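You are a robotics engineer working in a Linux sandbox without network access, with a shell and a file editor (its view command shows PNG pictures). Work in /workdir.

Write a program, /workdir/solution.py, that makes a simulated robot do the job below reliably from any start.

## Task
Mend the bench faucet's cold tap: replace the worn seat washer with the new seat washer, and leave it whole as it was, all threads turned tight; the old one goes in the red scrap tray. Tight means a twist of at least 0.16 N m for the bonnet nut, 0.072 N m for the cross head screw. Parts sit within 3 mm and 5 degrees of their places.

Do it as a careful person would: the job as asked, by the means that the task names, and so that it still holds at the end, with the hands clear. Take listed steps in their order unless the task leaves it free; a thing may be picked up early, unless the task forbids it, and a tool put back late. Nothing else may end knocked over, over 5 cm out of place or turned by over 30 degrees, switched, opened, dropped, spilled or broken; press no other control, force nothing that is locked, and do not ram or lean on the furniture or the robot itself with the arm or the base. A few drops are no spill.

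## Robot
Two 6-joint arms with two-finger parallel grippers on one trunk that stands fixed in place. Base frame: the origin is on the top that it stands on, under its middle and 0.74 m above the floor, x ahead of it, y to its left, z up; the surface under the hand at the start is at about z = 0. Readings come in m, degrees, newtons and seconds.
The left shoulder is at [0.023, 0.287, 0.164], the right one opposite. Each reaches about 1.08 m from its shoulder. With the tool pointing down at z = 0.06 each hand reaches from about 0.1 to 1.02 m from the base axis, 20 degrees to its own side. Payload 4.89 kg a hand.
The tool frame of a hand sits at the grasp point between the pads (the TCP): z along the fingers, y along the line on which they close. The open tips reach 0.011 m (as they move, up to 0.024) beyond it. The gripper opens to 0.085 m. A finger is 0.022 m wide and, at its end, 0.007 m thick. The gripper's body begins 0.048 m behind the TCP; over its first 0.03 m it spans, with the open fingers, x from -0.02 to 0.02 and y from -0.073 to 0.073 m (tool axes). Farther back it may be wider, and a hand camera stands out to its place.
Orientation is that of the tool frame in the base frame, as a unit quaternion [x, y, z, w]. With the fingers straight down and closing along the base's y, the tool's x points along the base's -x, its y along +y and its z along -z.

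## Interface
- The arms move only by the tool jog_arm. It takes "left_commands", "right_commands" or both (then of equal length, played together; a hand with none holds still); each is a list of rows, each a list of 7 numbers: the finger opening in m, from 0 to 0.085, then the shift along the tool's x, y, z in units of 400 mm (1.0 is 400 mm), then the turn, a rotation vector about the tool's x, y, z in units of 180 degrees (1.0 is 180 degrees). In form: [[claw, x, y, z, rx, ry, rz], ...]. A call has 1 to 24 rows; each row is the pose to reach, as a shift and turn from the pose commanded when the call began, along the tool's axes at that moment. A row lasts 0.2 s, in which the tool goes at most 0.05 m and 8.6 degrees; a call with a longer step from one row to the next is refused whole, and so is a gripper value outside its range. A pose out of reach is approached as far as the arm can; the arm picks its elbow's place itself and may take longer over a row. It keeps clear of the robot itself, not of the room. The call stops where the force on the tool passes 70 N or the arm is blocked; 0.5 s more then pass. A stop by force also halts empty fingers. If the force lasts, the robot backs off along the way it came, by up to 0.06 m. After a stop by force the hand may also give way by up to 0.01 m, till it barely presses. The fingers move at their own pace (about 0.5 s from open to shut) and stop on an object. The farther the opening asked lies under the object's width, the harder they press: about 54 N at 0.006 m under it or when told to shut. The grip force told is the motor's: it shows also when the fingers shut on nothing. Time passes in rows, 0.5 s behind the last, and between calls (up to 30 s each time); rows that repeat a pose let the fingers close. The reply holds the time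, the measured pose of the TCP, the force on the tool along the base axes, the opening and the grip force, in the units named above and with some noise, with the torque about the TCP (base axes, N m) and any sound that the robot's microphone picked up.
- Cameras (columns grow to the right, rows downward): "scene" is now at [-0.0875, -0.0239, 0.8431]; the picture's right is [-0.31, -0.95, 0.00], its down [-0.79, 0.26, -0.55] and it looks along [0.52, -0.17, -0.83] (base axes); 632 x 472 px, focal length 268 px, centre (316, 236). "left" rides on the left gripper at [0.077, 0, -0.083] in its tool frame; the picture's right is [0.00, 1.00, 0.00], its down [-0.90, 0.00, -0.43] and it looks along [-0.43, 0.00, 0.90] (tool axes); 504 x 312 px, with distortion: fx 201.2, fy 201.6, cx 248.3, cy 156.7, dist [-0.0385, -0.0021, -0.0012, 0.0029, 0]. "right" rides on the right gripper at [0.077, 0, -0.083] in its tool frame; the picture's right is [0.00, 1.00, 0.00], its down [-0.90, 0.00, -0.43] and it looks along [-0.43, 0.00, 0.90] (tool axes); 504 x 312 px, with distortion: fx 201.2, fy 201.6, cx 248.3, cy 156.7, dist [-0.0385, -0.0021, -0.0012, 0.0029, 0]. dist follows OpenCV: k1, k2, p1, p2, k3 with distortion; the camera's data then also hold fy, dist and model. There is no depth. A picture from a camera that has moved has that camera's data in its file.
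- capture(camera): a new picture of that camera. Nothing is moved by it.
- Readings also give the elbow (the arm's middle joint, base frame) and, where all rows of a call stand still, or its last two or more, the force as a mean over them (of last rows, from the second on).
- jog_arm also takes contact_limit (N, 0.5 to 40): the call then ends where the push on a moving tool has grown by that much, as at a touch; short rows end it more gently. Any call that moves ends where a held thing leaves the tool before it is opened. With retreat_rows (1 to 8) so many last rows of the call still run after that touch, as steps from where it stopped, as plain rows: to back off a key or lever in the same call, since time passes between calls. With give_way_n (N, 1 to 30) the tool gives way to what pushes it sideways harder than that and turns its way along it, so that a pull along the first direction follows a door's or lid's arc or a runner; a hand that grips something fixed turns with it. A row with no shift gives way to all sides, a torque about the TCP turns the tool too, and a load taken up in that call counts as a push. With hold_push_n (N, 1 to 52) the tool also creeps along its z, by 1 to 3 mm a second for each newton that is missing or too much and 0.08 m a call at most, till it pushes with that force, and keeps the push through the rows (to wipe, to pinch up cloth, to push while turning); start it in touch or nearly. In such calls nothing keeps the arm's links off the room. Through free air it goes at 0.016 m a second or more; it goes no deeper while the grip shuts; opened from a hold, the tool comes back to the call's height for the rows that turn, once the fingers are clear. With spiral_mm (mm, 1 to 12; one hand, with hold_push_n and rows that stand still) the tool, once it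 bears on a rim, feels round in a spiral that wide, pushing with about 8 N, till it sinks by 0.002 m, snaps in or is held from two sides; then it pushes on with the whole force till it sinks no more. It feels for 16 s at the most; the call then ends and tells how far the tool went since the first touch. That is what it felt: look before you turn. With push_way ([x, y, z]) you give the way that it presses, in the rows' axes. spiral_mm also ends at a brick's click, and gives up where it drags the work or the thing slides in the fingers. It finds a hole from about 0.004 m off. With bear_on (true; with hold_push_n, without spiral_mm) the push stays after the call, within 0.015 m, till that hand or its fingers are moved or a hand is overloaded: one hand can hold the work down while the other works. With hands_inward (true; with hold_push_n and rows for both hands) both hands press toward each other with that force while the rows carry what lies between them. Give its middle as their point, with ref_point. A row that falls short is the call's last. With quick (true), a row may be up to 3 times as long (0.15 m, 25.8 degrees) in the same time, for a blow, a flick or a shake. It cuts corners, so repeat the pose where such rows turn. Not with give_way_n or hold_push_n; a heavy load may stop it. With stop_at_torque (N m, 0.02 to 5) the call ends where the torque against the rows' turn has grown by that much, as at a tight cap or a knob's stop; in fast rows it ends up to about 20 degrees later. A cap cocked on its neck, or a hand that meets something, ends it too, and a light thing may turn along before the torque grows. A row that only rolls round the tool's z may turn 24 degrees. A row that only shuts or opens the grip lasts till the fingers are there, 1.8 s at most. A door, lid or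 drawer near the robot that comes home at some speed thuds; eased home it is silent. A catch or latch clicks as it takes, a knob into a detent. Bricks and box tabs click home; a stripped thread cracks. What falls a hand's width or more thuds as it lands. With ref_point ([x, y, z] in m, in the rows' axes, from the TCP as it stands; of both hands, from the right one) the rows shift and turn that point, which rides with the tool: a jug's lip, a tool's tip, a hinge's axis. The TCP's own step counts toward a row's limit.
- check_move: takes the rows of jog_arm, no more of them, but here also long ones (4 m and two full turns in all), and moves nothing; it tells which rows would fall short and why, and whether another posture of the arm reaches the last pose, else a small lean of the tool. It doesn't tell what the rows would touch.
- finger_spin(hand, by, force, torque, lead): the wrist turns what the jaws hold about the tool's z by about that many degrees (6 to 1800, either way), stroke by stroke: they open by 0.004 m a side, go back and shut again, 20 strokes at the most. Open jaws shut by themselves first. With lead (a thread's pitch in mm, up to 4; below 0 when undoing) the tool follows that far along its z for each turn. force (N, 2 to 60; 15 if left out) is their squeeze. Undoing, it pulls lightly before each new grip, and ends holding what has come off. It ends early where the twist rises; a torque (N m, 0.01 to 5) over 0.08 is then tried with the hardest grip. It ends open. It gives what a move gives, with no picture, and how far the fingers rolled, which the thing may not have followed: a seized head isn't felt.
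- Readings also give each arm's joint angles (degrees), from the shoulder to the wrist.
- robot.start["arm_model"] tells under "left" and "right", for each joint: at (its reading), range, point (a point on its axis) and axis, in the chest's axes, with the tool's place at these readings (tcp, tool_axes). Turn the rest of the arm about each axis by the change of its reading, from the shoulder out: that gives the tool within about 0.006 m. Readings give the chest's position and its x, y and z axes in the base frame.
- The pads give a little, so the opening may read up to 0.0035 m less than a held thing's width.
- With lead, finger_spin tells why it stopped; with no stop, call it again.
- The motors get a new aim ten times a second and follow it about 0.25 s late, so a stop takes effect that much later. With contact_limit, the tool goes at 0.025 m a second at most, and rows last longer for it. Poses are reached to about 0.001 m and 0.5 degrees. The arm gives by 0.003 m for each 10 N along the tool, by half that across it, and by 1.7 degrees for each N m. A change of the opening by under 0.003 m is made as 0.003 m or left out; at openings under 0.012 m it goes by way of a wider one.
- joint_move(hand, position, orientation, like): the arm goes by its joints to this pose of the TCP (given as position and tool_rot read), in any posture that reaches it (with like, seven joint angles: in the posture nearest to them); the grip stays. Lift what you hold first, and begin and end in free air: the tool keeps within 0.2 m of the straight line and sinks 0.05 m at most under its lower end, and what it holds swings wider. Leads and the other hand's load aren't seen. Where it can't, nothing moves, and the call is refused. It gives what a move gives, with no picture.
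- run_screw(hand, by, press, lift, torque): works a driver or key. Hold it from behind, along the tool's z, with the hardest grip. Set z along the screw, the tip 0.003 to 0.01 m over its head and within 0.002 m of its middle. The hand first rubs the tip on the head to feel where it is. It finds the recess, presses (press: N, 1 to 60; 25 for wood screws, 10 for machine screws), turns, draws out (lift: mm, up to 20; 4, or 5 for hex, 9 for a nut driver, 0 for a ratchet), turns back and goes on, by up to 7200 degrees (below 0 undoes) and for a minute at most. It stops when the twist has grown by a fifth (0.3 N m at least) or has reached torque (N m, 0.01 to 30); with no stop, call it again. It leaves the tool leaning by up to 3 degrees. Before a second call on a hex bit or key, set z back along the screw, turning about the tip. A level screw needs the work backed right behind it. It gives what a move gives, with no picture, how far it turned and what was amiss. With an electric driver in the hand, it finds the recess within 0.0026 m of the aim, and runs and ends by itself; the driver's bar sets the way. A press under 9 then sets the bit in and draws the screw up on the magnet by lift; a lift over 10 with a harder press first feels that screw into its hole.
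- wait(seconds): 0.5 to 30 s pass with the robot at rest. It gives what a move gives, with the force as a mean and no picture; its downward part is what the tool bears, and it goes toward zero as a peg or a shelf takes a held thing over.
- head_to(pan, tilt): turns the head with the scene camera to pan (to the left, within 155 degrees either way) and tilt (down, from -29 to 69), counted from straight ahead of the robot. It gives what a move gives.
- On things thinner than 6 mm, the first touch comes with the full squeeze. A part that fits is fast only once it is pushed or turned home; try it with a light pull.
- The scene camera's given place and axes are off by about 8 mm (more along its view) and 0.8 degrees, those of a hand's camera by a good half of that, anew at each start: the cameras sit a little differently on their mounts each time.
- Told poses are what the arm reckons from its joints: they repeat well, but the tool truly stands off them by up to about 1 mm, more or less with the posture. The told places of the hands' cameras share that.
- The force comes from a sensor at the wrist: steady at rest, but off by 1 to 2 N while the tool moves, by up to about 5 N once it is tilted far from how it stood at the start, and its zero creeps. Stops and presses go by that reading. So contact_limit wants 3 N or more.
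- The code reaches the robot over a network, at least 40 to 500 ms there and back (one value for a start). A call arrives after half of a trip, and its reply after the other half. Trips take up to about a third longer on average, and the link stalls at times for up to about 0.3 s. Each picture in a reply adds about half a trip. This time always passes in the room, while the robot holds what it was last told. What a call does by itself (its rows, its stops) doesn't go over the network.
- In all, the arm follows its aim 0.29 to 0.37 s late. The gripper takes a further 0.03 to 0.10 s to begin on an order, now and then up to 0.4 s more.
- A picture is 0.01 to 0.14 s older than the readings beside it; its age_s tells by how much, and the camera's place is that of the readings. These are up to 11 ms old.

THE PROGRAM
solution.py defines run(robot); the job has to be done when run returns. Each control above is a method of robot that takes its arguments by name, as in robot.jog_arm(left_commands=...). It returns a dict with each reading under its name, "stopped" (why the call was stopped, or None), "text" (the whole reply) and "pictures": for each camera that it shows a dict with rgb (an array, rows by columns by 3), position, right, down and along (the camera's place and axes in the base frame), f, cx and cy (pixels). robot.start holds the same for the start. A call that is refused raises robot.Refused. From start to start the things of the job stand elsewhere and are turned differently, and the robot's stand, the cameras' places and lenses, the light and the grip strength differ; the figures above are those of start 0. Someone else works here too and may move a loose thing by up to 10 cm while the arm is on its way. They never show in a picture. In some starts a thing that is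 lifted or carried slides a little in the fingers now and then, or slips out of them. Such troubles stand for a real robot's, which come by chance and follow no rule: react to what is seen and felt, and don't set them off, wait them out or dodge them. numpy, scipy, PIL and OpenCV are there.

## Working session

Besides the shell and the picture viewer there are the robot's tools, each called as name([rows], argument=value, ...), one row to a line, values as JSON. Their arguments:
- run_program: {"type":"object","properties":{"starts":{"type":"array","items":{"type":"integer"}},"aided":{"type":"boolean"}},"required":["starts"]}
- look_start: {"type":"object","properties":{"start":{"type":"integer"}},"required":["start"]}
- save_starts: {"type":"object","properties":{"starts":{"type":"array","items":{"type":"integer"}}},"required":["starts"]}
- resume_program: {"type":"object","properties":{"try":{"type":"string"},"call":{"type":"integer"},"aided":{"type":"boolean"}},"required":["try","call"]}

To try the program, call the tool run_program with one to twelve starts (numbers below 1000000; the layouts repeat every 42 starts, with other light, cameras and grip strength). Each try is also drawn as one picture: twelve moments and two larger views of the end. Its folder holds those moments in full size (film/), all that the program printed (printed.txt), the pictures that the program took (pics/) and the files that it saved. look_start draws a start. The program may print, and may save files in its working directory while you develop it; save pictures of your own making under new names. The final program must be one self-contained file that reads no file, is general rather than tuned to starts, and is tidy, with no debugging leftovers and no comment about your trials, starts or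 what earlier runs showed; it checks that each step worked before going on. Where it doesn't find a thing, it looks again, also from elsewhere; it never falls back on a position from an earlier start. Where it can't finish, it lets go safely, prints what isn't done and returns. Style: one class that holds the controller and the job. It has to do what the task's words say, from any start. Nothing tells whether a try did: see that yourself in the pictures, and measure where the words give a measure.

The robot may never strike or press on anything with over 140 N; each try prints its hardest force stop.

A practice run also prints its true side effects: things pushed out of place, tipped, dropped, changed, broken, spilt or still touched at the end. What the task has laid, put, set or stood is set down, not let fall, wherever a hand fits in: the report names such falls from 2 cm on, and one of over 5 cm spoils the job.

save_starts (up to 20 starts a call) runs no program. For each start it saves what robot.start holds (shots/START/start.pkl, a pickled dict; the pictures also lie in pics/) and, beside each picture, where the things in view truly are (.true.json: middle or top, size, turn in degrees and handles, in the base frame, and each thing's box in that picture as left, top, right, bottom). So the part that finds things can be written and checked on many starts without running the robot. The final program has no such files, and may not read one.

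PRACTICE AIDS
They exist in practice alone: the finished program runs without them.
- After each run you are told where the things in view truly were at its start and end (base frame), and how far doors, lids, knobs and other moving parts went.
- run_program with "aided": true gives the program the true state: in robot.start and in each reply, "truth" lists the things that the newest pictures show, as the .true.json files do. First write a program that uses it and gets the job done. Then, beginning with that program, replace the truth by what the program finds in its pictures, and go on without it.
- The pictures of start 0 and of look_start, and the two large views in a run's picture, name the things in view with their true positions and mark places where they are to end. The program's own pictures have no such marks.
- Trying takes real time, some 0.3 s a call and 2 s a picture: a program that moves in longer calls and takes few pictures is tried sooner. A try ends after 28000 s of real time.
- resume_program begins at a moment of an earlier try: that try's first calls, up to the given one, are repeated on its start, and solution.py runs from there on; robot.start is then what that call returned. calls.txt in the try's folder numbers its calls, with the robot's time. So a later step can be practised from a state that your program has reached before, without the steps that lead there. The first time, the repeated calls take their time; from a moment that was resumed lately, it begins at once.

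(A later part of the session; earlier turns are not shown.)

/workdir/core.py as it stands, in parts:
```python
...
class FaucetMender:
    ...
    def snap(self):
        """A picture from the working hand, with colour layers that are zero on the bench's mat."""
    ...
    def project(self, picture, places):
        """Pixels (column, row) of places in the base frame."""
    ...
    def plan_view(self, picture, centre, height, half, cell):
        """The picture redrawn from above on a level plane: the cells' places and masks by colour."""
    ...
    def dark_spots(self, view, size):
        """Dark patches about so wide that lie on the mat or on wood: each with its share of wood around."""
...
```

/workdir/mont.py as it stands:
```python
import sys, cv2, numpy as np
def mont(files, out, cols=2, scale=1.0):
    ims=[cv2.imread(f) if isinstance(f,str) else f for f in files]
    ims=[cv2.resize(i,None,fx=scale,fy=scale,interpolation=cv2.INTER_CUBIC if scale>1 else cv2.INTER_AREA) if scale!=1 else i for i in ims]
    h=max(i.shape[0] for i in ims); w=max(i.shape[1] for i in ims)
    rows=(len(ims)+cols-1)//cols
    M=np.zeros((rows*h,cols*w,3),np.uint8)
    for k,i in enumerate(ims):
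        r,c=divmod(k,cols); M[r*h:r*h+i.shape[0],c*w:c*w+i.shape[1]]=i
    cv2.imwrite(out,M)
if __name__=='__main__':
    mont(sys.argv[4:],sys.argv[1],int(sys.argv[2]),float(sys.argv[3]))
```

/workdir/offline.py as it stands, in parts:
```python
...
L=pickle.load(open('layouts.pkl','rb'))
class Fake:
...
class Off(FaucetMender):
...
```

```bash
            lookout = np.array(LOOKOUT[self.hand], float) + [shift[0], shift[1] * SIDE[self.hand], 0, 0, 0]
            if self.room is None:
                self.move(lookout)
            elif self.route(self.hand, self.measured_pose(), lookout)[0] > MARGIN:
                self.travel(lookout)
            found = find(self.snap())
            if found is not None:
                return found
        raise RuntimeError(f"the {what} is not to be seen")

    def calibrate_camera(self):
        """Sights the two caps from all round to learn how the camera sits, and where the taps are."""
        self.open_wide()
        caps = {"blue": self.tap, "red": self.tap - TAP_SPACING * unit(self.tap_yaw)}
        yaws = sorted(self.yaws_at(self.tap, self.tap_yaw, 90))
        sightings = []
        for height, yaw in [(0.32, yaws[2]), (0.32, yaws[0])] + [(0.23, yaw) for yaw in yaws]:
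            self.travel(pose_at(self.tap, height, yaw))
            picture = self.snap()
            for index, (colour, place) in enumerate(caps.items()):
                view = self.plan_view(picture, place, CAP_HEIGHT, 0.035, 0.0004)
                for blob in self.cap_blobs(view, colour)[:1]:
                    sightings.append((picture, index, self.project(picture, blob.centre)))
        if sum(index == 0 for _, index, _ in sightings) < 4 or all(index == 0 for _, index, _ in sightings):
            raise RuntimeError("the caps are not where they were seen")

        def misfit(guess):
            places = np.column_stack([guess[6:].reshape(2, 2), [CAP_HEIGHT] * 2])
            errors = [self.project({**picture, "error": guess[:6]}, places[index]) - pixel
                      for picture, index, pixel in sightings]
            return np.r_[np.ravel(errors) / 0.6, guess[:3] / 0.004, guess[3:6] / 0.007]

        guess = np.r_[np.zeros(6), caps["blue"][:2], caps["red"][:2]]
        fit = least_squares(misfit, guess, x_scale=0.003, loss="soft_l1").x
        self.camera_error[self.hand] = fit[:6]
        self.note_taps(fit[6:8], fit[8:10])

    def note_taps(self, cold, hot):
        self.tap = np.array([cold[0], cold[1], 0])
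        self.tap_yaw = np.degrees(np.arctan2(cold[1] - hot[1], cold[0] - hot[0]))

    def map_room(self, pictures):
        """Finds the side wall and the free mat, and stacks points where things stand."""
        cell = 0.01
        views = [self.plan_view(picture, (0.42, 0.05), 0.0, (0.35, 0.9), cell / 2) for picture in pictures]
        mat = ndimage.binary_opening(np.any([view["mat"] for view in views], 0), iterations=2)[::2, ::2]
        wood = ndimage.binary_opening(np.any([view["wood"] for view in views], 0), iterations=2)[::2, ::2]
        places = views[0]["places"][::2, ::2]
        self.wall = places[0, mat.sum(0) >= 5, 1].max() + cell
        self.free = places[ndimage.distance_transform_edt(np.pad(mat, 1))[1:-1, 1:-1] * cell > 0.035]
        patches = ndimage.label(wood)[0]
        board = np.isin(patches, patches[wood & (distance(places, self.driver) < 0.06)])
        low = mat | ndimage.binary_fill_holes(board) | (places[..., 0] < 0.16)
        heights = np.minimum(0.27, 2.5 * cell * (ndimage.distance_transform_edt(~low) - 1))
        along, across = ((places - self.tap) @ unit(self.tap_yaw + turn) for turn in (0, 90))
        heights[(abs(along + 0.05) < 0.17) & (abs(across) < 0.1) | (distance(places, self.tray.centre) < 0.1)] = 0.02
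        heights[(abs(along + 0.05) < 0.125) & (abs(across) < 0.055)] = 0.06
        spout = [(-0.05 - 0.1 * k, -0.115 * k) for k in np.linspace(0, 1, 9)]
        for a, b in [(0, 0), (-TAP_SPACING, 0)] + spout:
            heights[np.hypot(along - a, across - b) < 0.018] = FAUCET_TOP
        heights[distance(places, self.driver) < 0.018] = FAUCET_TOP
        tops = (places + heights[..., None] * UP).reshape(-1, 3)
        points = (tops - np.arange(0, 0.27, 0.02)[:, None, None] * UP).reshape(-1, 3)
        self.room = cKDTree(points[points[:, 2] > 0.012])

    # ------------------------------------------------------------ handling parts

    def open_wide(self):
        self.gap[self.hand] = OPEN

    def over_tap(self, part, yaw, up=0.0):
        return pose_at(self.tap, part.foot + part.hang + up, yaw)

    def hover_over_tap(self, yaw):
        self.travel(pose_at(self.tap, FAUCET_TOP + 0.03 + (self.held.hang if self.held else FINGER_REACH), yaw))

    def note_axis(self):
        """Shut on something fixed, the hand is drawn onto the tap's axis along the closing line."""
        self.axis_touches = self.axis_touches[-5:] + [(self.measured_axes()[:2, 1], self.reading("position")[:2])]
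        lines = np.array([line for line, _ in self.axis_touches] + list(0.3 * np.eye(2)))
        offsets = [line @ (place - self.tap[:2]) for line, place in self.axis_touches] + [0, 0]
        self.tap = self.tap + [*np.linalg.lstsq(lines, np.array(offsets), rcond=None)[0], 0]

    def grip_at_tap(self, part, yaw):
        self.hover_over_tap(yaw)
        self.open_for(part)
        self.settle(self.over_tap(part, yaw, up=0.17 + FINGER_REACH - part.foot - part.hang - 0.012))
        if not self.feel(self.over_tap(part, yaw), force=6):
            raise RuntimeError(f"the fingers are in the way of the {part.name}")
        self.settle(self.over_tap(part, yaw))
        if not self.close_on(part):
            raise RuntimeError(f"the {part.name} is not on the tap")

    def pull_free(self, force):
        """Pulls the held part up, by no more than this force. False if it stays."""
        start = self.reading("position")[2]
        for pull in (0.3, 0.65, 1.0):
            self.follow(np.r_[self.pose[:2], start + pull * force * GIVE, self.pose[3:]], step=0.002)
            if self.reading("force")[2] > -5:
                break
        free = self.reading("force")[2] > -5 and self.reading("position")[2] > start + 0.0015
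        if free:
            return self.feel(np.r_[self.pose[:2], FAUCET_TOP + self.held.hang, self.pose[3:]] + [0, 0, 0.005, 0, 0], 12)
        self.follow(np.r_[self.pose[:2], start, self.pose[3:]], step=0.002)
        return False

    def set_down(self, pose):
        """Lowers the held part until the bench takes it, and lets go."""
        part = self.held
        self.travel(shifted(pose, up=0.025))
        if self.feel(shifted(pose, up=-0.006)):
            raise RuntimeError(f"the {part.name} met nothing to stand on")
        pose = self.measured_pose()
        self.open_for(part)
        self.move(shifted(pose, up=0.05), step=0.015)
        return pose

    def park(self):
        """Stands the held part on a free spot of the mat."""
        part = self.held
        spot = next(self.free_spots(), None)
        if spot is None:
            raise RuntimeError(f"there is no room for the {part.name}")
        self.fitted_yaw[part] = self.pose[3]
        yaw = self.yaws_at(spot, self.pose[3], 15, near=self.pose[3])[0]
        self.parked[part] = self.set_down(pose_at(spot, part.hang, yaw))

    def pick_up(self, part):
        """Takes a parked part in the way that it was held before."""
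        if part is NEW_WASHER:
            self.take_washer()
            self.washer = None
            return
        pose = self.parked.pop(part)
        self.open_for(part)
        self.travel(shifted(pose, up=0.05))
        self.settle(shifted(pose, up=0.05))
        if not self.feel(pose, force=5):
            raise RuntimeError(f"the {part.name} is not where it was put")
        self.settle(pose)
        if not self.close_on(part):
            raise RuntimeError(f"the {part.name} is not where it was put")

    def lower_onto_tap(self, part, yaw, clear, slack):
        """Lowers the held part, feeling round the axis until it sinks to within slack of its seat."""
        self.hover_over_tap(yaw)
        rings = [radius * unit(turn) for radius in (0.001, 0.002) for turn in np.arange(0, 360, 0.06 / radius)]
        height = clear
        for shift in [np.zeros(3)] * 2 + rings:
            self.settle(self.over_tap(part, yaw, up=height) + [*shift, 0, 0])
            self.feel(self.over_tap(part, yaw, up=-0.003) + [*shift, 0, 0])
            standing = self.reading("position")[2] - part.foot - part.hang
            if standing < slack:
                return True
            height = standing + 0.004
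            self.move(shifted(self.pose, up=0.004))
        return False

    def press_home(self, part):
        """Presses the part harder and harder until it is down on its seat."""
        for force in np.arange(8, part.push + 1, 8):
            self.follow(np.r_[self.pose[:2], self.reading("position")[2] - force * GIVE, self.pose[3:]], step=0.002)
            if self.reading("position")[2] < part.foot + part.hang + 0.0006:
                break
        seated = self.reading("position")[2] < part.foot + part.hang + 0.0012
        self.follow(self.measured_pose() * [1, 1, 1, 1, 0], step=0.002)
        return seated

    # -------------------------------------------------------------- the washer

    @staticmethod
    def washer_grips(washer):
        """Poses whose fingertips hold the washer and miss the board, each with its cost."""
        floor = washer.centre[2] - 0.006
        for lean in (0, 15, -15, 25, -25, 35, 45, 55):
            slope = abs(np.sin(np.radians(lean)))
            for aside in (0, 0.004, -0.004, 0.007, -0.007):
                pad = np.array([aside - FINGER_HALF_WIDTH * np.clip(lean / 45, -1, 1), 0, FINGER_REACH])
                if abs(pad[0]) > FINGER_HALF_WIDTH:
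                    continue
                low = floor + 0.0025 + slope * (FINGER_HALF_WIDTH + np.sign(lean) * pad[0])
                for yaw in range(-240, 241, 10):
                    axes = frame((0, 0, 0, yaw, lean))
                    corner = axes @ ([FINGER_HALF_WIDTH, 0, FINGER_REACH] - pad)
                    edges = np.sort([corner @ unit(yaw), (corner - 2 * FINGER_HALF_WIDTH * axes[:, 0]) @ unit(yaw)])
                    ahead, side = washer.outline @ unit(yaw), abs(washer.outline @ unit(yaw + 90))
                    spare = np.maximum(abs(ahead - edges.mean()) - np.ptp(edges) / 2 - 0.008 * slope, side - 0.023)
                    spare = spare.min(initial=0.006)
                    if spare > 0.0015:
                        place = np.r_[washer.centre[:2], low] - axes @ pad
                        yield np.r_[place, yaw, lean], abs(lean) / 25 + 100 * abs(aside) - 200 * spare

    def plan_washer_grip(self):
        """The hand and the pose that take the washer best."""
        poses, costs = map(np.array, zip(*self.washer_grips(self.washer)))
        now, choices = self.measured_pose(), []
        for hand in SIDE:
            clearance = np.min([self.clearance(hand, poses + [0, 0, up, 0, 0]) for up in (0, 0.08, 0.18)], 0)
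            cost = costs + 2 * (hand != self.worker) + 2 * (hand != self.hand) - 30 * np.minimum(clearance, 0.06)
            cost += abs(poses[:, 3:] - now[3:]).sum(1) / 300 + 0.5 * (abs(poses[:, 3:] - now[3:]).max(1) > 3)
            choices += [(cost[k], hand, poses[k]) for k in np.flatnonzero(clearance > MARGIN)]
        if not choices:
            raise RuntimeError("no hand can reach the new washer")
        return min(choices, key=lambda choice: choice[0])[1:]

    def sight_washer(self):
        """Updates the washer's place from here; looks from elsewhere if it has gone."""
        seen = self.find_washer(self.snap(), self.washer.centre, 0.13, 0.0005)
        self.washer = seen or self.search(self.find_washer, "new washer")

    def grip_washer(self):
        """Shuts a hand on the washer, wherever and however it lies."""
        for _ in range(10):
            hand, pose = self.plan_washer_grip()
            self.use(hand)
            self.open_wide()
            self.travel(shifted(pose, back=0.06))
            self.sight_washer()
            hand, better = self.plan_washer_grip()
            if hand != self.hand or distance(better, pose) > 0.008 or abs(better[3:] - pose[3:]).max() > 1:
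                continue
            self.open_for(NEW_WASHER)
            self.settle(shifted(better, up=0.025))
            if self.feel(better) and self.close_on(NEW_WASHER):
                return
            self.open_for(NEW_WASHER)
            self.move(shifted(self.pose, up=0.03))
        raise RuntimeError("the new washer can't be gripped")

    def shift_washer(self, lean):
        """Carries the held washer to a free spot and sets it down at this lean of the hand."""
        held = self.measured_pose()
        axes, height = frame(held), held[2] - self.washer.centre[2] + 0.006
        offset = axes.T @ (self.washer.centre - held[:3])
        self.move(shifted(held, up=0.03), step=0.01)
        self.washer = self.washer._replace(centre=np.zeros(3))
        for spot in self.free_spots():
            for yaw in self.yaws_at(spot, held[3], 30, near=held[3]):
                pose = np.r_[spot + 0.007 * UP - frame((0, 0, 0, yaw, lean)) @ offset, yaw, lean]
                if self.route(self.hand, self.pose, pose)[0] > MARGIN:
                    self.set_down(pose)
                    self.washer = self.washer._replace(centre=spot + 0.006 * UP, outline=np.zeros((0, 3)))
                    return
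        raise RuntimeError("there is no room for the new washer")

    def take_washer(self):
        """Ends with the worker holding the washer upright and centred between its fingertips."""
        for _ in range(6):
            self.grip_washer()
            pose = self.measured_pose()
            if (self.hand != self.worker or abs(pose[4]) > 2 or len(self.washer.outline)
                    or not self.roomy(self.washer.centre)):
                self.shift_washer(pose[4])
                continue
            yaws = self.yaws_at(pose, pose[3] + 90, 180, near=pose[3])[:1] + [pose[3]]
            gaps = []
            for yaw in yaws:
                self.open_for(NEW_WASHER)
                self.turn_to(yaw)
                self.settle(pose_at(pose, self.washer.centre[2] - 0.006 + NEW_WASHER.hang, yaw))
                self.close_on(NEW_WASHER)
                gaps.append(self.reading("finger_gap"))
            if self.held and abs(gaps[0] - gaps[1]) < 0.001:
                return
            if self.held:
                self.upend_washer(pose_at(pose, pose[2], yaws[int(np.argmax(gaps))]))
        raise RuntimeError("the new washer can't be stood upright")

    def upend_washer(self, pose):
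        """Takes the lying washer by its round sides and tips it onto its face."""
        self.open_for(NEW_WASHER)
        self.turn_to(pose[3])
        self.settle(pose + [*(0.006 * frame(pose)[:, 0]), 0, 0])
        if self.close_on(NEW_WASHER):
            self.washer = self.washer._replace(centre=np.r_[pose[:2], self.washer.centre[2]])
            self.shift_washer(62)

    # -------------------------------------------------------------- the driver

    def locate_driver(self, yaw):
        """Two sightings a quarter turn apart: the driver stands where their upright planes cross."""
        self.open_wide()
        for _ in range(4):
            yaws = self.yaws_at(self.driver, yaw + 90, 180, near=yaw)[:1] + [yaw]
            planes = []
            for look in yaws:
                self.travel(pose_at(self.driver, 0.22, look))
                picture = self.snap()
                middle = self.find_driver(picture, self.driver, 0.15, 0.0005)
                if middle is not None:
                    normal = np.cross(middle - self.camera(picture)[0], UP)[:2]
                    planes.append((normal, normal @ middle[:2], middle))
            if len(planes) < 2:
                self.driver = self.search(self.find_driver, "screwdriver")
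            elif max(distance(plane[2], self.driver) for plane in planes) > 0.025:
                self.driver = planes[1][2]
            else:
                self.driver = np.r_[np.linalg.solve([p[0] for p in planes], [p[1] for p in planes]), 0]
                return
        raise RuntimeError("the screwdriver can't be located")

    def take_driver(self):
        """Draws the driver from its stand by two flats of its handle, and notes where its tip is."""
        for _ in range(4):
            yaw = self.yaws_at(self.driver, self.driver_yaw, 60)[0]
            self.locate_driver(yaw)
            self.open_for(DRIVER)
            self.settle(pose_at(self.driver, 0.19, yaw))
            if self.feel(pose_at(self.driver, DRIVER.foot + DRIVER.hang, yaw), force=5):
                for turn in (0, 20, -20):
                    self.turn_to(yaw + turn)
                    if not self.close_on(DRIVER) or self.reading("finger_gap") < DRIVER.width - 0.0003:
                        break
                    self.open_for(DRIVER)
            if self.held:
                break
            self.open_for(DRIVER)
            self.move(shifted(self.pose, up=0.08), step=0.02)
        else:
            raise RuntimeError("the screwdriver can't be gripped")
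        gripped = self.measured_pose()
        self.driver_yaw = gripped[3]
        self.feel(shifted(gripped, up=0.05), force=10)
        self.move(shifted(gripped, up=0.11))
        hole = self.find_stand_hole(gripped)
        if hole is not None:
            self.driver = hole
        self.tip = np.array([(self.driver - gripped[:3]) @ frame(gripped)[:, 0], 0, DRIVER.hang])

    def tip_over(self, place, height, yaw):
        """The upright pose that has the driver's tip at this place and height."""
        return np.r_[np.r_[place[:2], height] - frame((0, 0, 0, yaw, 0)) @ self.tip, yaw, 0]

    def return_driver(self):
        """Slides the driver back into its stand, turned as it was."""
        for shift in [np.zeros(3)] + [0.002 * unit(turn) for turn in range(0, 360, 60)]:
            self.travel(self.tip_over(self.driver, STAND_TOP + 0.07, self.driver_yaw))
            hole = self.find_stand_hole(self.driver)
            if hole is not None:
                self.driver = hole
            self.settle(self.tip_over(self.driver + shift, STAND_TOP + 0.006, self.driver_yaw))
            self.feel(self.tip_over(self.driver + shift, DRIVER.foot - 0.004, self.driver_yaw))
            if self.reading("position")[2] < DRIVER.foot + DRIVER.hang + 0.015:
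                self.open_for(DRIVER)
                self.move(shifted(self.pose, up=0.07), step=0.02)
                return
        raise RuntimeError("the screwdriver doesn't go into its stand")

    def screw_stroke(self, start, turn, level, **options):
        """Sets the tip on the screw at a yaw and turns it. True if the tip has ended in the recess."""
        self.settle(self.tip_over(self.tap, level + 0.006, start))
        self.follow(shifted(self.pose, up=-0.0085), step=0.003)
        rise = SCREW_PITCH * turn / 360
        self.roll(turn, up=rise, pivot=self.tip, **options)
        tip = self.reading("position") + self.measured_axes() @ self.tip
        engaged = tip[2] < level + rise + 0.0013
        if engaged:
            self.tip[:2] += 0.7 * ((self.tap - tip) * [1, 1, 0] @ self.measured_axes())[:2]
        return engaged

    def lift_tip(self, level, yaw):
        """Draws the tip out of the recess and winds the wrist back to a yaw."""
        self.follow(shifted(self.pose, up=level + 0.006 + self.tip[2] - self.pose[2]), step=0.005)
        self.roll(yaw - self.pose[3], pivot=self.tip)

    def screw_strokes(self, sense, level, **options):
        """Turns the screw stroke after stroke, feeling for the recess; gives its height after each."""
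        start = self.heading(self.hand, self.tap) - sense * (WRIST_RANGE - 10)
        self.travel(self.tip_over(self.tap, FAUCET_TOP + 0.03, start))
        trials = [(0, 0), (1, 0), (-1, 0), (0, 1), (0, -1), (2, 0), (-2, 0), (1, 1), (-1, -1), (1, -1), (-1, 1)]
        misses, guess = 0, self.tip.copy()
        for _ in range(30):
            if self.screw_stroke(start, 270 * sense, level, **options):
                level = self.reading("position")[2] - self.tip[2]
                misses, guess = 0, self.tip.copy()
                yield level
            else:
                misses += 1
                if misses == len(trials):
                    break
                self.tip = guess + 0.0015 * np.r_[trials[misses], 0]
            self.lift_tip(level, start)
        raise RuntimeError("the driver doesn't get hold of the screw")

    def twist(self):
        """Torque about the vertical; positive where the hand turns clockwise against something."""
        return self.reading("torque")[2]

    def wring(self, target, zero, step, pivot=None):
        """Turns on clockwise in small steps. True once the twist is reached, False at the wrist's end."""
        while self.twist() - zero < target:
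            if self.pose[3] - step < self.heading(self.hand, self.tap) - WRIST_RANGE:
                return False
            self.roll(-step, pivot=pivot)
        return True

    # ----------------------------------------------------------------- the job

    def survey(self):
        """Looks the bench over with both hands and chooses the arm that has most room for the work."""
        pictures = []
        for self.hand in sorted(SIDE, key=lambda hand: SIDE[hand] * self.reading("position", hand)[1]):
            self.move(np.array(LOOKOUT[self.hand], float))
        for self.hand in ("right", "left"):
            pictures.append(self.snap())

        def locate(find, what, hand, shots):
            for picture in shots:
                found = find(picture)
                if found is not None:
                    return found
            self.hand = hand
            return self.search(find, what)

        self.note_taps(*locate(self.find_caps, "faucet", "right", pictures))
        self.tray = locate(self.find_tray, "scrap tray", "right", pictures)
        self.driver = locate(self.find_driver, "screwdriver", "left", pictures[::-1])
        self.washer = locate(self.find_washer, "new washer", "left", pictures[::-1])
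        self.map_room(pictures)
        view = self.plan_view(pictures[1], self.driver, BOARD_TOP, 0.3, 0.003)
        boards = [blob for blob in self.blobs(view, view["wood"], 0.15) if distance(blob.centre, self.driver) < 0.12]
        self.driver_yaw = boards[0].angle + 90 if boards else 0.0

        def room_for(hand):
            places = np.linspace(self.tap[:2], self.driver[:2], 6)
            return self.clearance(hand, [pose_at(place, z, self.heading(hand, place))
                                         for place in places for z in (0.2, 0.29)]).min()

        self.worker = max(SIDE, key=room_for)
        first = self.plan_washer_grip_first()
        self.hand = "left" if first == "right" else "right"
        self.use(first)

    def plan_washer_grip_first(self):
        self.hand = self.worker
        return self.plan_washer_grip()[0]

    def lay_washer_ready(self):
        self.take_washer()
        self.open_for(NEW_WASHER)
        self.washer = self.washer._replace(centre=np.r_[self.pose[:2], self.washer.centre[2]])
        self.move(shifted(self.pose, up=0.05), step=0.015)

    def find_axis(self):
        """Grips the handle from two sides, which centres the hand on it."""
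        self.use(self.worker)
        square = self.yaws_at(self.tap, self.tap_yaw, 180)[0]
        for turn in (30, -30):
            self.grip_at_tap(HANDLE, square + turn)
            self.note_axis()
            self.open_for(HANDLE)
            self.move(shifted(self.pose, up=0.06), step=0.02)

    def take_off(self, part):
        self.grip_at_tap(part, self.yaws_at(self.tap, self.tap_yaw, 180)[0])
        if not self.pull_free(28):
            raise RuntimeError(f"the {part.name} doesn't come off")
        self.park()

    def take_off_handle(self):
        """Undoes the screw, which stays in the handle, and lifts both off."""
        level = SCREW_TIGHT
        for _ in range(3):
            self.take_driver()
            levels = []
            for level in self.screw_strokes(1, level):
                levels.append(level)
                if level > SCREW_TIGHT + SCREW_TRAVEL - 0.0012 and len(levels) > 2 and level < levels[-3] + 0.0006:
                    break
            self.follow(shifted(self.pose, up=0.02), step=0.005)
            self.return_driver()
            self.grip_at_tap(HANDLE, self.yaws_at(self.tap, self.tap_yaw, 180)[0])
            if self.pull_free(22):
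                return self.park()
            self.open_for(HANDLE)
        raise RuntimeError("the handle doesn't come off")

    def regrip_nut(self, yaw):
        height = self.reading("position")[2]
        self.open_for(NUT)
        self.turn_to(yaw)
        self.settle(pose_at(self.tap, height, yaw))
        if not self.close_on(NUT):
            raise RuntimeError("the bonnet nut is not on the tap")
        self.note_axis()

    def take_off_nut(self):
        start = min(self.yaws_at(self.tap, self.tap_yaw + 90, 60))
        self.grip_at_tap(NUT, start)
        for _ in range(10):
            self.roll(240, up=NUT_PITCH * 240 / 360 + 0.0005)
            self.note_axis()
            if self.reading("position")[2] > NUT.foot + NUT.hang + 0.003 and self.pull_free(10):
                return self.park()
            self.regrip_nut(start)
        raise RuntimeError("the bonnet nut doesn't come off")

    def scrap_worn_washer(self):
        self.grip_at_tap(WORN_WASHER, self.yaws_at(self.tap, self.tap_yaw, 180)[0])
        if not self.pull_free(15):
            raise RuntimeError("the worn washer doesn't come out")
        for _ in range(4):
            pose = self.plan_tray_pose()
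            self.travel(shifted(pose, back=0.2))
            before, seen = self.tray, self.find_tray(self.snap())
            self.tray = seen or self.search(self.find_tray, "scrap tray")
            if distance(before.centre, self.tray.centre) < 0.015:
                self.set_down(self.plan_tray_pose())
                return
        raise RuntimeError("the scrap tray can't be located")

    def plan_tray_pose(self):
        """The most upright pose that has the held washer on the tray's floor, well inside its rim."""
        inside = [self.tray.centre + along * unit(self.tray.angle) + across * unit(self.tray.angle + 90)
                  for along, across in ((0, 0), (0.025, 0), (-0.025, 0), (0, 0.015), (0, -0.015))]
        for lean in (0, 12, 24, 36):
            for place in inside:
                poses = [shifted(pose_at(place, 0.008 + 0.012 * np.sin(np.radians(lean)), yaw, lean), back=FINGER_REACH)
                         for yaw in self.yaws_at(place, 0, 20, near=self.pose[3])]
                for pose in poses:
                    if self.clearance(self.hand, [pose, shifted(pose, up=0.18), shifted(pose, back=0.2)]).min() > MARGIN:
                        return pose
        raise RuntimeError("the scrap tray is out of reach")

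    def refit(self, part):
        self.pick_up(part)
        self.move(shifted(self.pose, up=0.03), step=0.01)
        yaw = self.fitted_yaw.get(part, self.yaws_at(self.tap, self.tap_yaw, 180)[0])
        clear = {CAP: 0.012, HANDLE: 0.048, CARTRIDGE: 0.014, NEW_WASHER: 0.01}[part]
        slack = {CAP: 0.0035, HANDLE: 0.002, CARTRIDGE: 0.003, NEW_WASHER: 0.002}[part]
        if not (self.lower_onto_tap(part, yaw, clear, slack) and self.press_home(part)):
            raise RuntimeError(f"the {part.name} doesn't go home")
        self.open_for(part)
        self.move(shifted(self.pose, up=0.06), step=0.015)

    def refit_nut(self):
        self.pick_up(NUT)
        self.move(shifted(self.pose, up=0.03), step=0.01)
        start = self.heading(self.hand, self.tap) + WRIST_RANGE - 10
        if not self.lower_onto_tap(NUT, start, 0.054, 0.009):
            raise RuntimeError("the bonnet nut doesn't go onto its thread")
        for _ in range(12):
            zero = self.twist()
            self.follow(shifted(self.pose, up=-0.0012), step=0.002)
            if not self.roll(-240, up=-NUT_PITCH * 240 / 360, stop_at_torque=0.2) or self.twist() - zero > 0.12:
                if self.wring(NUT_TWIST, zero, 8):
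                    break
            self.note_axis()
            self.follow(self.measured_pose() * [1, 1, 1, 1, 0], step=0.002)
            self.regrip_nut(self.yaws_at(self.tap, self.pose[3], 60, near=start)[0])
        else:
            raise RuntimeError("the bonnet nut doesn't get tight")
        if self.reading("position")[2] > NUT.foot + NUT.hang + 0.002:
            raise RuntimeError("the bonnet nut has jammed before it was down")
        self.follow(self.measured_pose() * [1, 1, 1, 1, 0], step=0.002)
        self.open_for(NUT)
        self.move(shifted(self.pose, up=0.06), step=0.015)

    def tighten_screw(self):
        self.take_driver()
        zero = self.twist()
        for level in self.screw_strokes(-1, SCREW_TIGHT + SCREW_TRAVEL + 0.0005, stop_at_torque=0.1):
            if level < SCREW_TIGHT + 0.0015 and (self.readings["stopped"] or self.twist() - zero > 0.06):
                self.follow(np.r_[self.pose[:2], level + self.tip[2] - 0.003, self.pose[3:]], step=0.003)
                if self.wring(SCREW_TWIST, zero, 12, pivot=self.tip):
                    break
        self.follow(shifted(self.measured_pose() * [1, 1, 1, 1, 0], up=0.02), step=0.005)
        self.return_driver()

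    def clear_hand(self):
        self.open_wide()
        self.travel(np.array(LOOKOUT[self.hand], float))

    def let_go_safely(self):
        """Puts down whatever is still held and lifts the hand clear."""
        try:
            if self.held is DRIVER:
                self.return_driver()
            elif self.held and self.pull_free(8):
                self.park()
            self.held = None
            self.set_fingers(min(OPEN, self.reading("finger_gap") + 0.012))
            self.feel(shifted(self.pose, up=max(0.0, 0.21 - self.pose[2])), force=10)
        except (RuntimeError, self.robot.Refused) as trouble:
            print("Could not clear the hand:", trouble)

    def work(self):
        try:
            while self.todo:
                _, step, arguments = self.todo[0]
                getattr(self, step)(*arguments)
                self.todo.pop(0)
            print("The cold tap has its new washer and is whole again.")
        except (RuntimeError, self.robot.Refused) as trouble:
            print(f"Stopped: {trouble}. Not done: {'; '.join(step[0] for step in self.todo)}.")
            self.let_go_safely()


def run(robot):
    FaucetMender(robot).work()
E
cat > offline.py <<'E'
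import pickle,numpy as np,importlib,time
import core
from core import *
L=pickle.load(open('layouts.pkl','rb'))
class Fake:
    Refused=ValueError
    def __init__(s,k):
        s.start=pickle.load(open('shots/%d/start.pkl'%k,'rb')); s.k=k
        s.p={h:pickle.load(open(L[k]['dir']+'/x_over%s.pkl'%h[0].upper(),'rb')) for h in SIDE}
    def capture(s,camera): return s.p[camera]
class Off(FaucetMender):
    def move(s,t,**k): s.pose=t
    def search(s,find,what): raise RuntimeError('search '+what)
    def use(s,h): s.hand=h
    def measured_pose(s,hand=None): return np.array(LOOKOUT[hand or s.hand],float)
def load(k):
    j=Off(Fake(k)); j.survey(); return j
E
python - <<E
from offline import *
for k in range(42):
    t0=time.process_time()
    l=L[k]
    try: j=load(k)
    except RuntimeError as e: print(k,e); continue
    err=lambda p,n:'%3.0f'%(1000*distance(p,l[n]['centre'])) if n in l else '  -'
    h,p=j.plan_washer_grip()
    n=0; spots=[]
    for i in range(7):
        s=next(j.free_spots(),None)
        if s is None: break
        j.parked[i]=s; spots.append(distance(s,j.tap))
    try: j.hand=j.worker; j.pose=np.array(LOOKOUT[j.hand],float); tp=j.plan_tray_pose()[3:]
    except RuntimeError as e: tp=e
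    print('%2d'%k,'tap',err(j.tap,'blue button cap'),'%4.1f'%(j.tap_yaw-l['bench faucet']['yaw']),'tray',err(j.tray.centre,'red scrap tray'),'drv',err(j.driver,'short cross screwdriver'),'%3.0f'%((j.driver_yaw-l['short cross screwdriver']['yaw']+30)%60-30),'wash',err(j.washer.centre,'new seat washer'),'%2.0f'%(1000*(j.washer.centre[2]-l['new seat washer']['centre'][2])),'wall %.2f'%j.wall,j.worker[0],h[0],p[3:],'clr %2.0f'%(1000*j.clearance(h,p)[0]),'spots',len(spots),'%.2f'%max(spots+[0]),'tray',tp,'%.1fs'%(time.process_time()-t0))
E
```

```text
 0 tap   9 -0.7 tray   6 drv   3  -0 wash 113  8 wall 0.75 l l [-110.  -15.] clr 25 spots 7 0.19 tray [ 0. 12.] 4.1s
 1 tap   3  0.9 tray   2 drv   8   1 wash   4  0 wall 0.63 l l [-10.   0.] clr 60 spots 7 0.38 tray [20. 24.] 7.3s
 2 tap   5 -0.0 tray   5 drv   7   0 wash   7  0 wall 0.58 l l [-90.   0.] clr 51 spots 7 0.33 tray [40. 36.] 7.9s
3 search faucet
 4 tap   1  0.4 tray   1 drv   8  -1 wash   7  0 wall 0.75 l l [-60.  25.] clr 49 spots 7 0.25 tray [60. 12.] 6.4s
 5 tap  12  0.3 tray   5 drv   7  -0 wash   8  0 wall 0.75 l l [ 0. 15.] clr 60 spots 7 0.21 tray [0. 0.] 3.5s
 6 tap   4 -0.5 tray   4 drv   6   0 wash   6  0 wall 0.85 l l [-50.  15.] clr 38 spots 7 0.21 tray [0. 0.] 3.6s
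 7 tap   2 -0.5 tray  10 drv  10   0 wash 206  0 wall 0.59 l l [ 0. 55.] clr 26 spots 7 0.26 tray [40. 24.] 7.1s
 8 tap   7 -0.2 tray   5 drv  14  -1 wash  12  0 wall 0.63 l l [ 0. 15.] clr 69 spots 7 0.25 tray [20. 24.] 3.7s
9 no hand can reach the new washer
10 tap   5  1.7 tray   6 drv   3   1 wash   8  0 wall 0.84 l l [ 0. 35.] clr 41 spots 7 0.17 tray [0. 0.] 3.3s
11 search faucet
12 tap   1  0.4 tray   3 drv  17   0 wash  12  0 wall 0.72 l l [ 0. 15.] clr 34 spots 7 0.20 tray [80. 12.] 3.5s
13 tap  14  0.0 tray   5 drv  10   1 wash  10  0 wall 0.54 r r [-80. -15.] clr 53 spots 7 0.22 tray [0. 0.] 4.1s
14 tap   4  0.2 tray   4 drv  18  -1 wash   3  0 wall 0.63 l l [-60.  25.] clr 62 spots 7 0.24 tray [40. 24.] 4.2s
15 tap  10  0.3 tray  10 drv  22   0 wash  18  0 wall 0.70 l l [-180.  -15.] clr 42 spots 7 0.23 tray the scrap tray is out of reach 3.4s
16 tap   8 -0.4 tray   7 drv   9  -1 wash 227  0 wall 0.59 l l [-110.  -25.] clr 25 spots 7 0.41 tray the scrap tray is out of reach 12.0s
17 tap   9  0.3 tray   2 drv   7   0 wash  17  0 wall 0.73 l l [130. -15.] clr 60 spots 7 0.22 tray [ 0. 12.] 2.8s
18 tap   4  0.0 tray   9 drv   7   0 wash   6 -9 wall 0.54 r r [80. 15.] clr 56 spots 7 0.25 tray [0. 0.] 4.2s
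19 tap   4 -0.1 tray   4 drv   8  -0 wash   4  0 wall 0.78 l l [-20.  35.] clr 44 spots 7 0.24 tray [0. 0.] 5.7s
20 tap   6  0.2 tray   3 drv   7   0 wash   8  0 wall 0.54 r r [ 0. 15.] clr 43 spots 7 0.25 tray [0. 0.] 3.3s
21 search faucet
22 tap   4  0.3 tray   2 drv   9   1 wash   8  0 wall 0.59 l l [ 0. 15.] clr 56 spots 7 0.43 tray [40. 36.] 9.1s
23 tap   6 -0.7 tray   2 drv   3  -0 wash   1  0 wall 0.74 l l [ 0. 15.] clr 28 spots 7 0.17 tray [ 0. 12.] 3.3s
24 tap   6  0.3 tray   - drv   8  -0 wash 229  8 wall 0.54 r l [ 0. 55.] clr 26 spots 7 0.24 tray [ 0. 12.] 7.2s
25 tap   1 -0.1 tray   3 drv   7  -0 wash   3  0 wall 0.73 l l [-70.  25.] clr 60 spots 7 0.22 tray [0. 0.] 3.7s
26 tap  11  0.2 tray   8 drv   9  30 wash  12  0 wall 0.59 l l [ 0. 15.] clr 39 spots 7 0.42 tray the scrap tray is out of reach 8.7s
27 tap  18  0.1 tray   2 drv   2 -29 wash 222  0 wall 0.59 r r [-100.  -25.] clr 26 spots 7 0.32 tray [0. 0.] 4.3s
28 tap   6  0.6 tray   4 drv  21   1 wash   5  0 wall 0.55 r r [30.  0.] clr 32 spots 7 0.22 tray [0. 0.] 4.6s
29 tap   1  0.3 tray   2 drv   5   1 wash   8 -1 wall 0.63 l l [ 0. 35.] clr 37 spots 7 0.22 tray [40. 24.] 4.1s
30 tap   6  0.3 tray   4 drv  19  28 wash 180  0 wall 0.54 r l [-70.  55.] clr 26 spots 7 0.34 tray [0. 0.] 7.5s
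31 tap   1 -0.3 tray   2 drv  12  -0 wash   7  0 wall 0.78 l l [-20.  45.] clr 39 spots 7 0.29 tray [0. 0.] 5.8s
32 tap   6 -0.3 tray   5 drv   4  -0 wash   6  0 wall 0.84 l l [60. 25.] clr 37 spots 7 0.16 tray [0. 0.] 3.3s
33 tap   6  0.1 tray   1 drv  12   1 wash   6  0 wall 0.85 l l [-60.  35.] clr 62 spots 7 0.16 tray [0. 0.] 3.2s
34 tap   7 -0.1 tray   3 drv   5   0 wash  10  0 wall 0.64 l l [0. 0.] clr 65 spots 7 0.21 tray [40. 24.] 5.2s
35 tap  14 -0.3 tray  10 drv   9   0 wash   9  0 wall 0.83 l l [-10.  55.] clr 43 spots 7 0.17 tray [0. 0.] 3.0s
36 tap  10  1.6 tray   9 drv  13   0 wash  10  0 wall 0.81 l l [-60.  15.] clr 43 spots 7 0.21 tray [0. 0.] 3.9s
37 tap   4  0.1 tray   5 drv   4   0 wash   8  0 wall 0.64 l l [120. -15.] clr 59 spots 7 0.29 tray [40. 24.] 4.3s
38 tap   2 -0.6 tray   1 drv  15   0 wash   9  0 wall 0.70 l l [ 70. -15.] clr 55 spots 7 0.45 tray [80. 12.] 11.6s
39 tap  11 -0.4 tray   5 drv  12   0 wash   8  0 wall 0.83 l l [-60.  15.] clr 33 spots 7 0.21 tray [0. 0.] 4.0s
40 tap   4 -0.2 tray   5 drv   8  -1 wash   4  0 wall 0.54 l l [-20.  35.] clr 51 spots 7 0.21 tray [80. 12.] 4.1s
41 no hand can reach the new washer
```

```bash
cd /workdir && ls && wc -l core.py && python - <<E
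from offline import *
from mont import mont
ims=[]
for k in (0,7,16,24,27,30,40,9):
    j=Off(Fake(k)); j.hand='left'; p=j.snap()
    v=j.plan_view(p,(0.3,0.25),0.01,(0.25,0.4),0.001)
    px=j.project(p,v['places']).astype(np.float32)
    im=cv2.remap(p['rgb'],px,None,cv2.INTER_LINEAR)[:,:,::-1].copy()
    out=[]
    for b,w in j.dark_spots(v,0.014):
        c=((b.centre-v['places'][0,0])/0.001)[:2]
        cv2.circle(im,(int(c[1]),int(c[0])),20,(0,0,255),2); out.append((b.centre[:2].round(3).tolist(),round(b.short,4),round(b.long,4),round(w,2)))
    print(k,L[k]['new seat washer']['centre'],out)
    cv2.drawContours(im,cv2.findContours(v['mat'].astype(np.uint8),cv2.RETR_LIST,cv2.CHAIN_APPROX_SIMPLE)[0],-1,(255,255,0),1)
    ims.append(im)
mont(ims,'v/a.png',2,0.8)
E
```

```text
core.py
geo.py
layouts.pkl
lib0.py
mont.py
offline.py
old
pics
proto.py
runs
shots
solution.py
start0
tab.py
v
1062 core.py
0 [0.196, 0.218, 0.007] []
7 [0.218, 0.09, 0.015] [([0.371, 0.229], 0.012, 0.024, np.float64(1.0))]
16 [0.179, 0.097, 0.015] [([0.376, 0.21], 0.018, 0.029, np.float64(1.0))]
24 [0.195, 0.074, 0.007] [([0.406, 0.167], 0.0095, 0.0238, np.float64(1.0))]
27 [0.164, 0.088, 0.015] [([0.378, 0.15], 0.017, 0.028, np.float64(1.0))]
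30 [0.153, 0.06, 0.015] [([0.321, 0.124], 0.0106, 0.0249, np.float64(1.0))]
40 [0.186, 0.277, 0.015] [([0.182, 0.274], 0.014, 0.016, np.float64(1.0))]
9 [0.171, 0.141, 0.015] [([0.329, 0.216], 0.0111, 0.0279, np.float64(1.0))]
```

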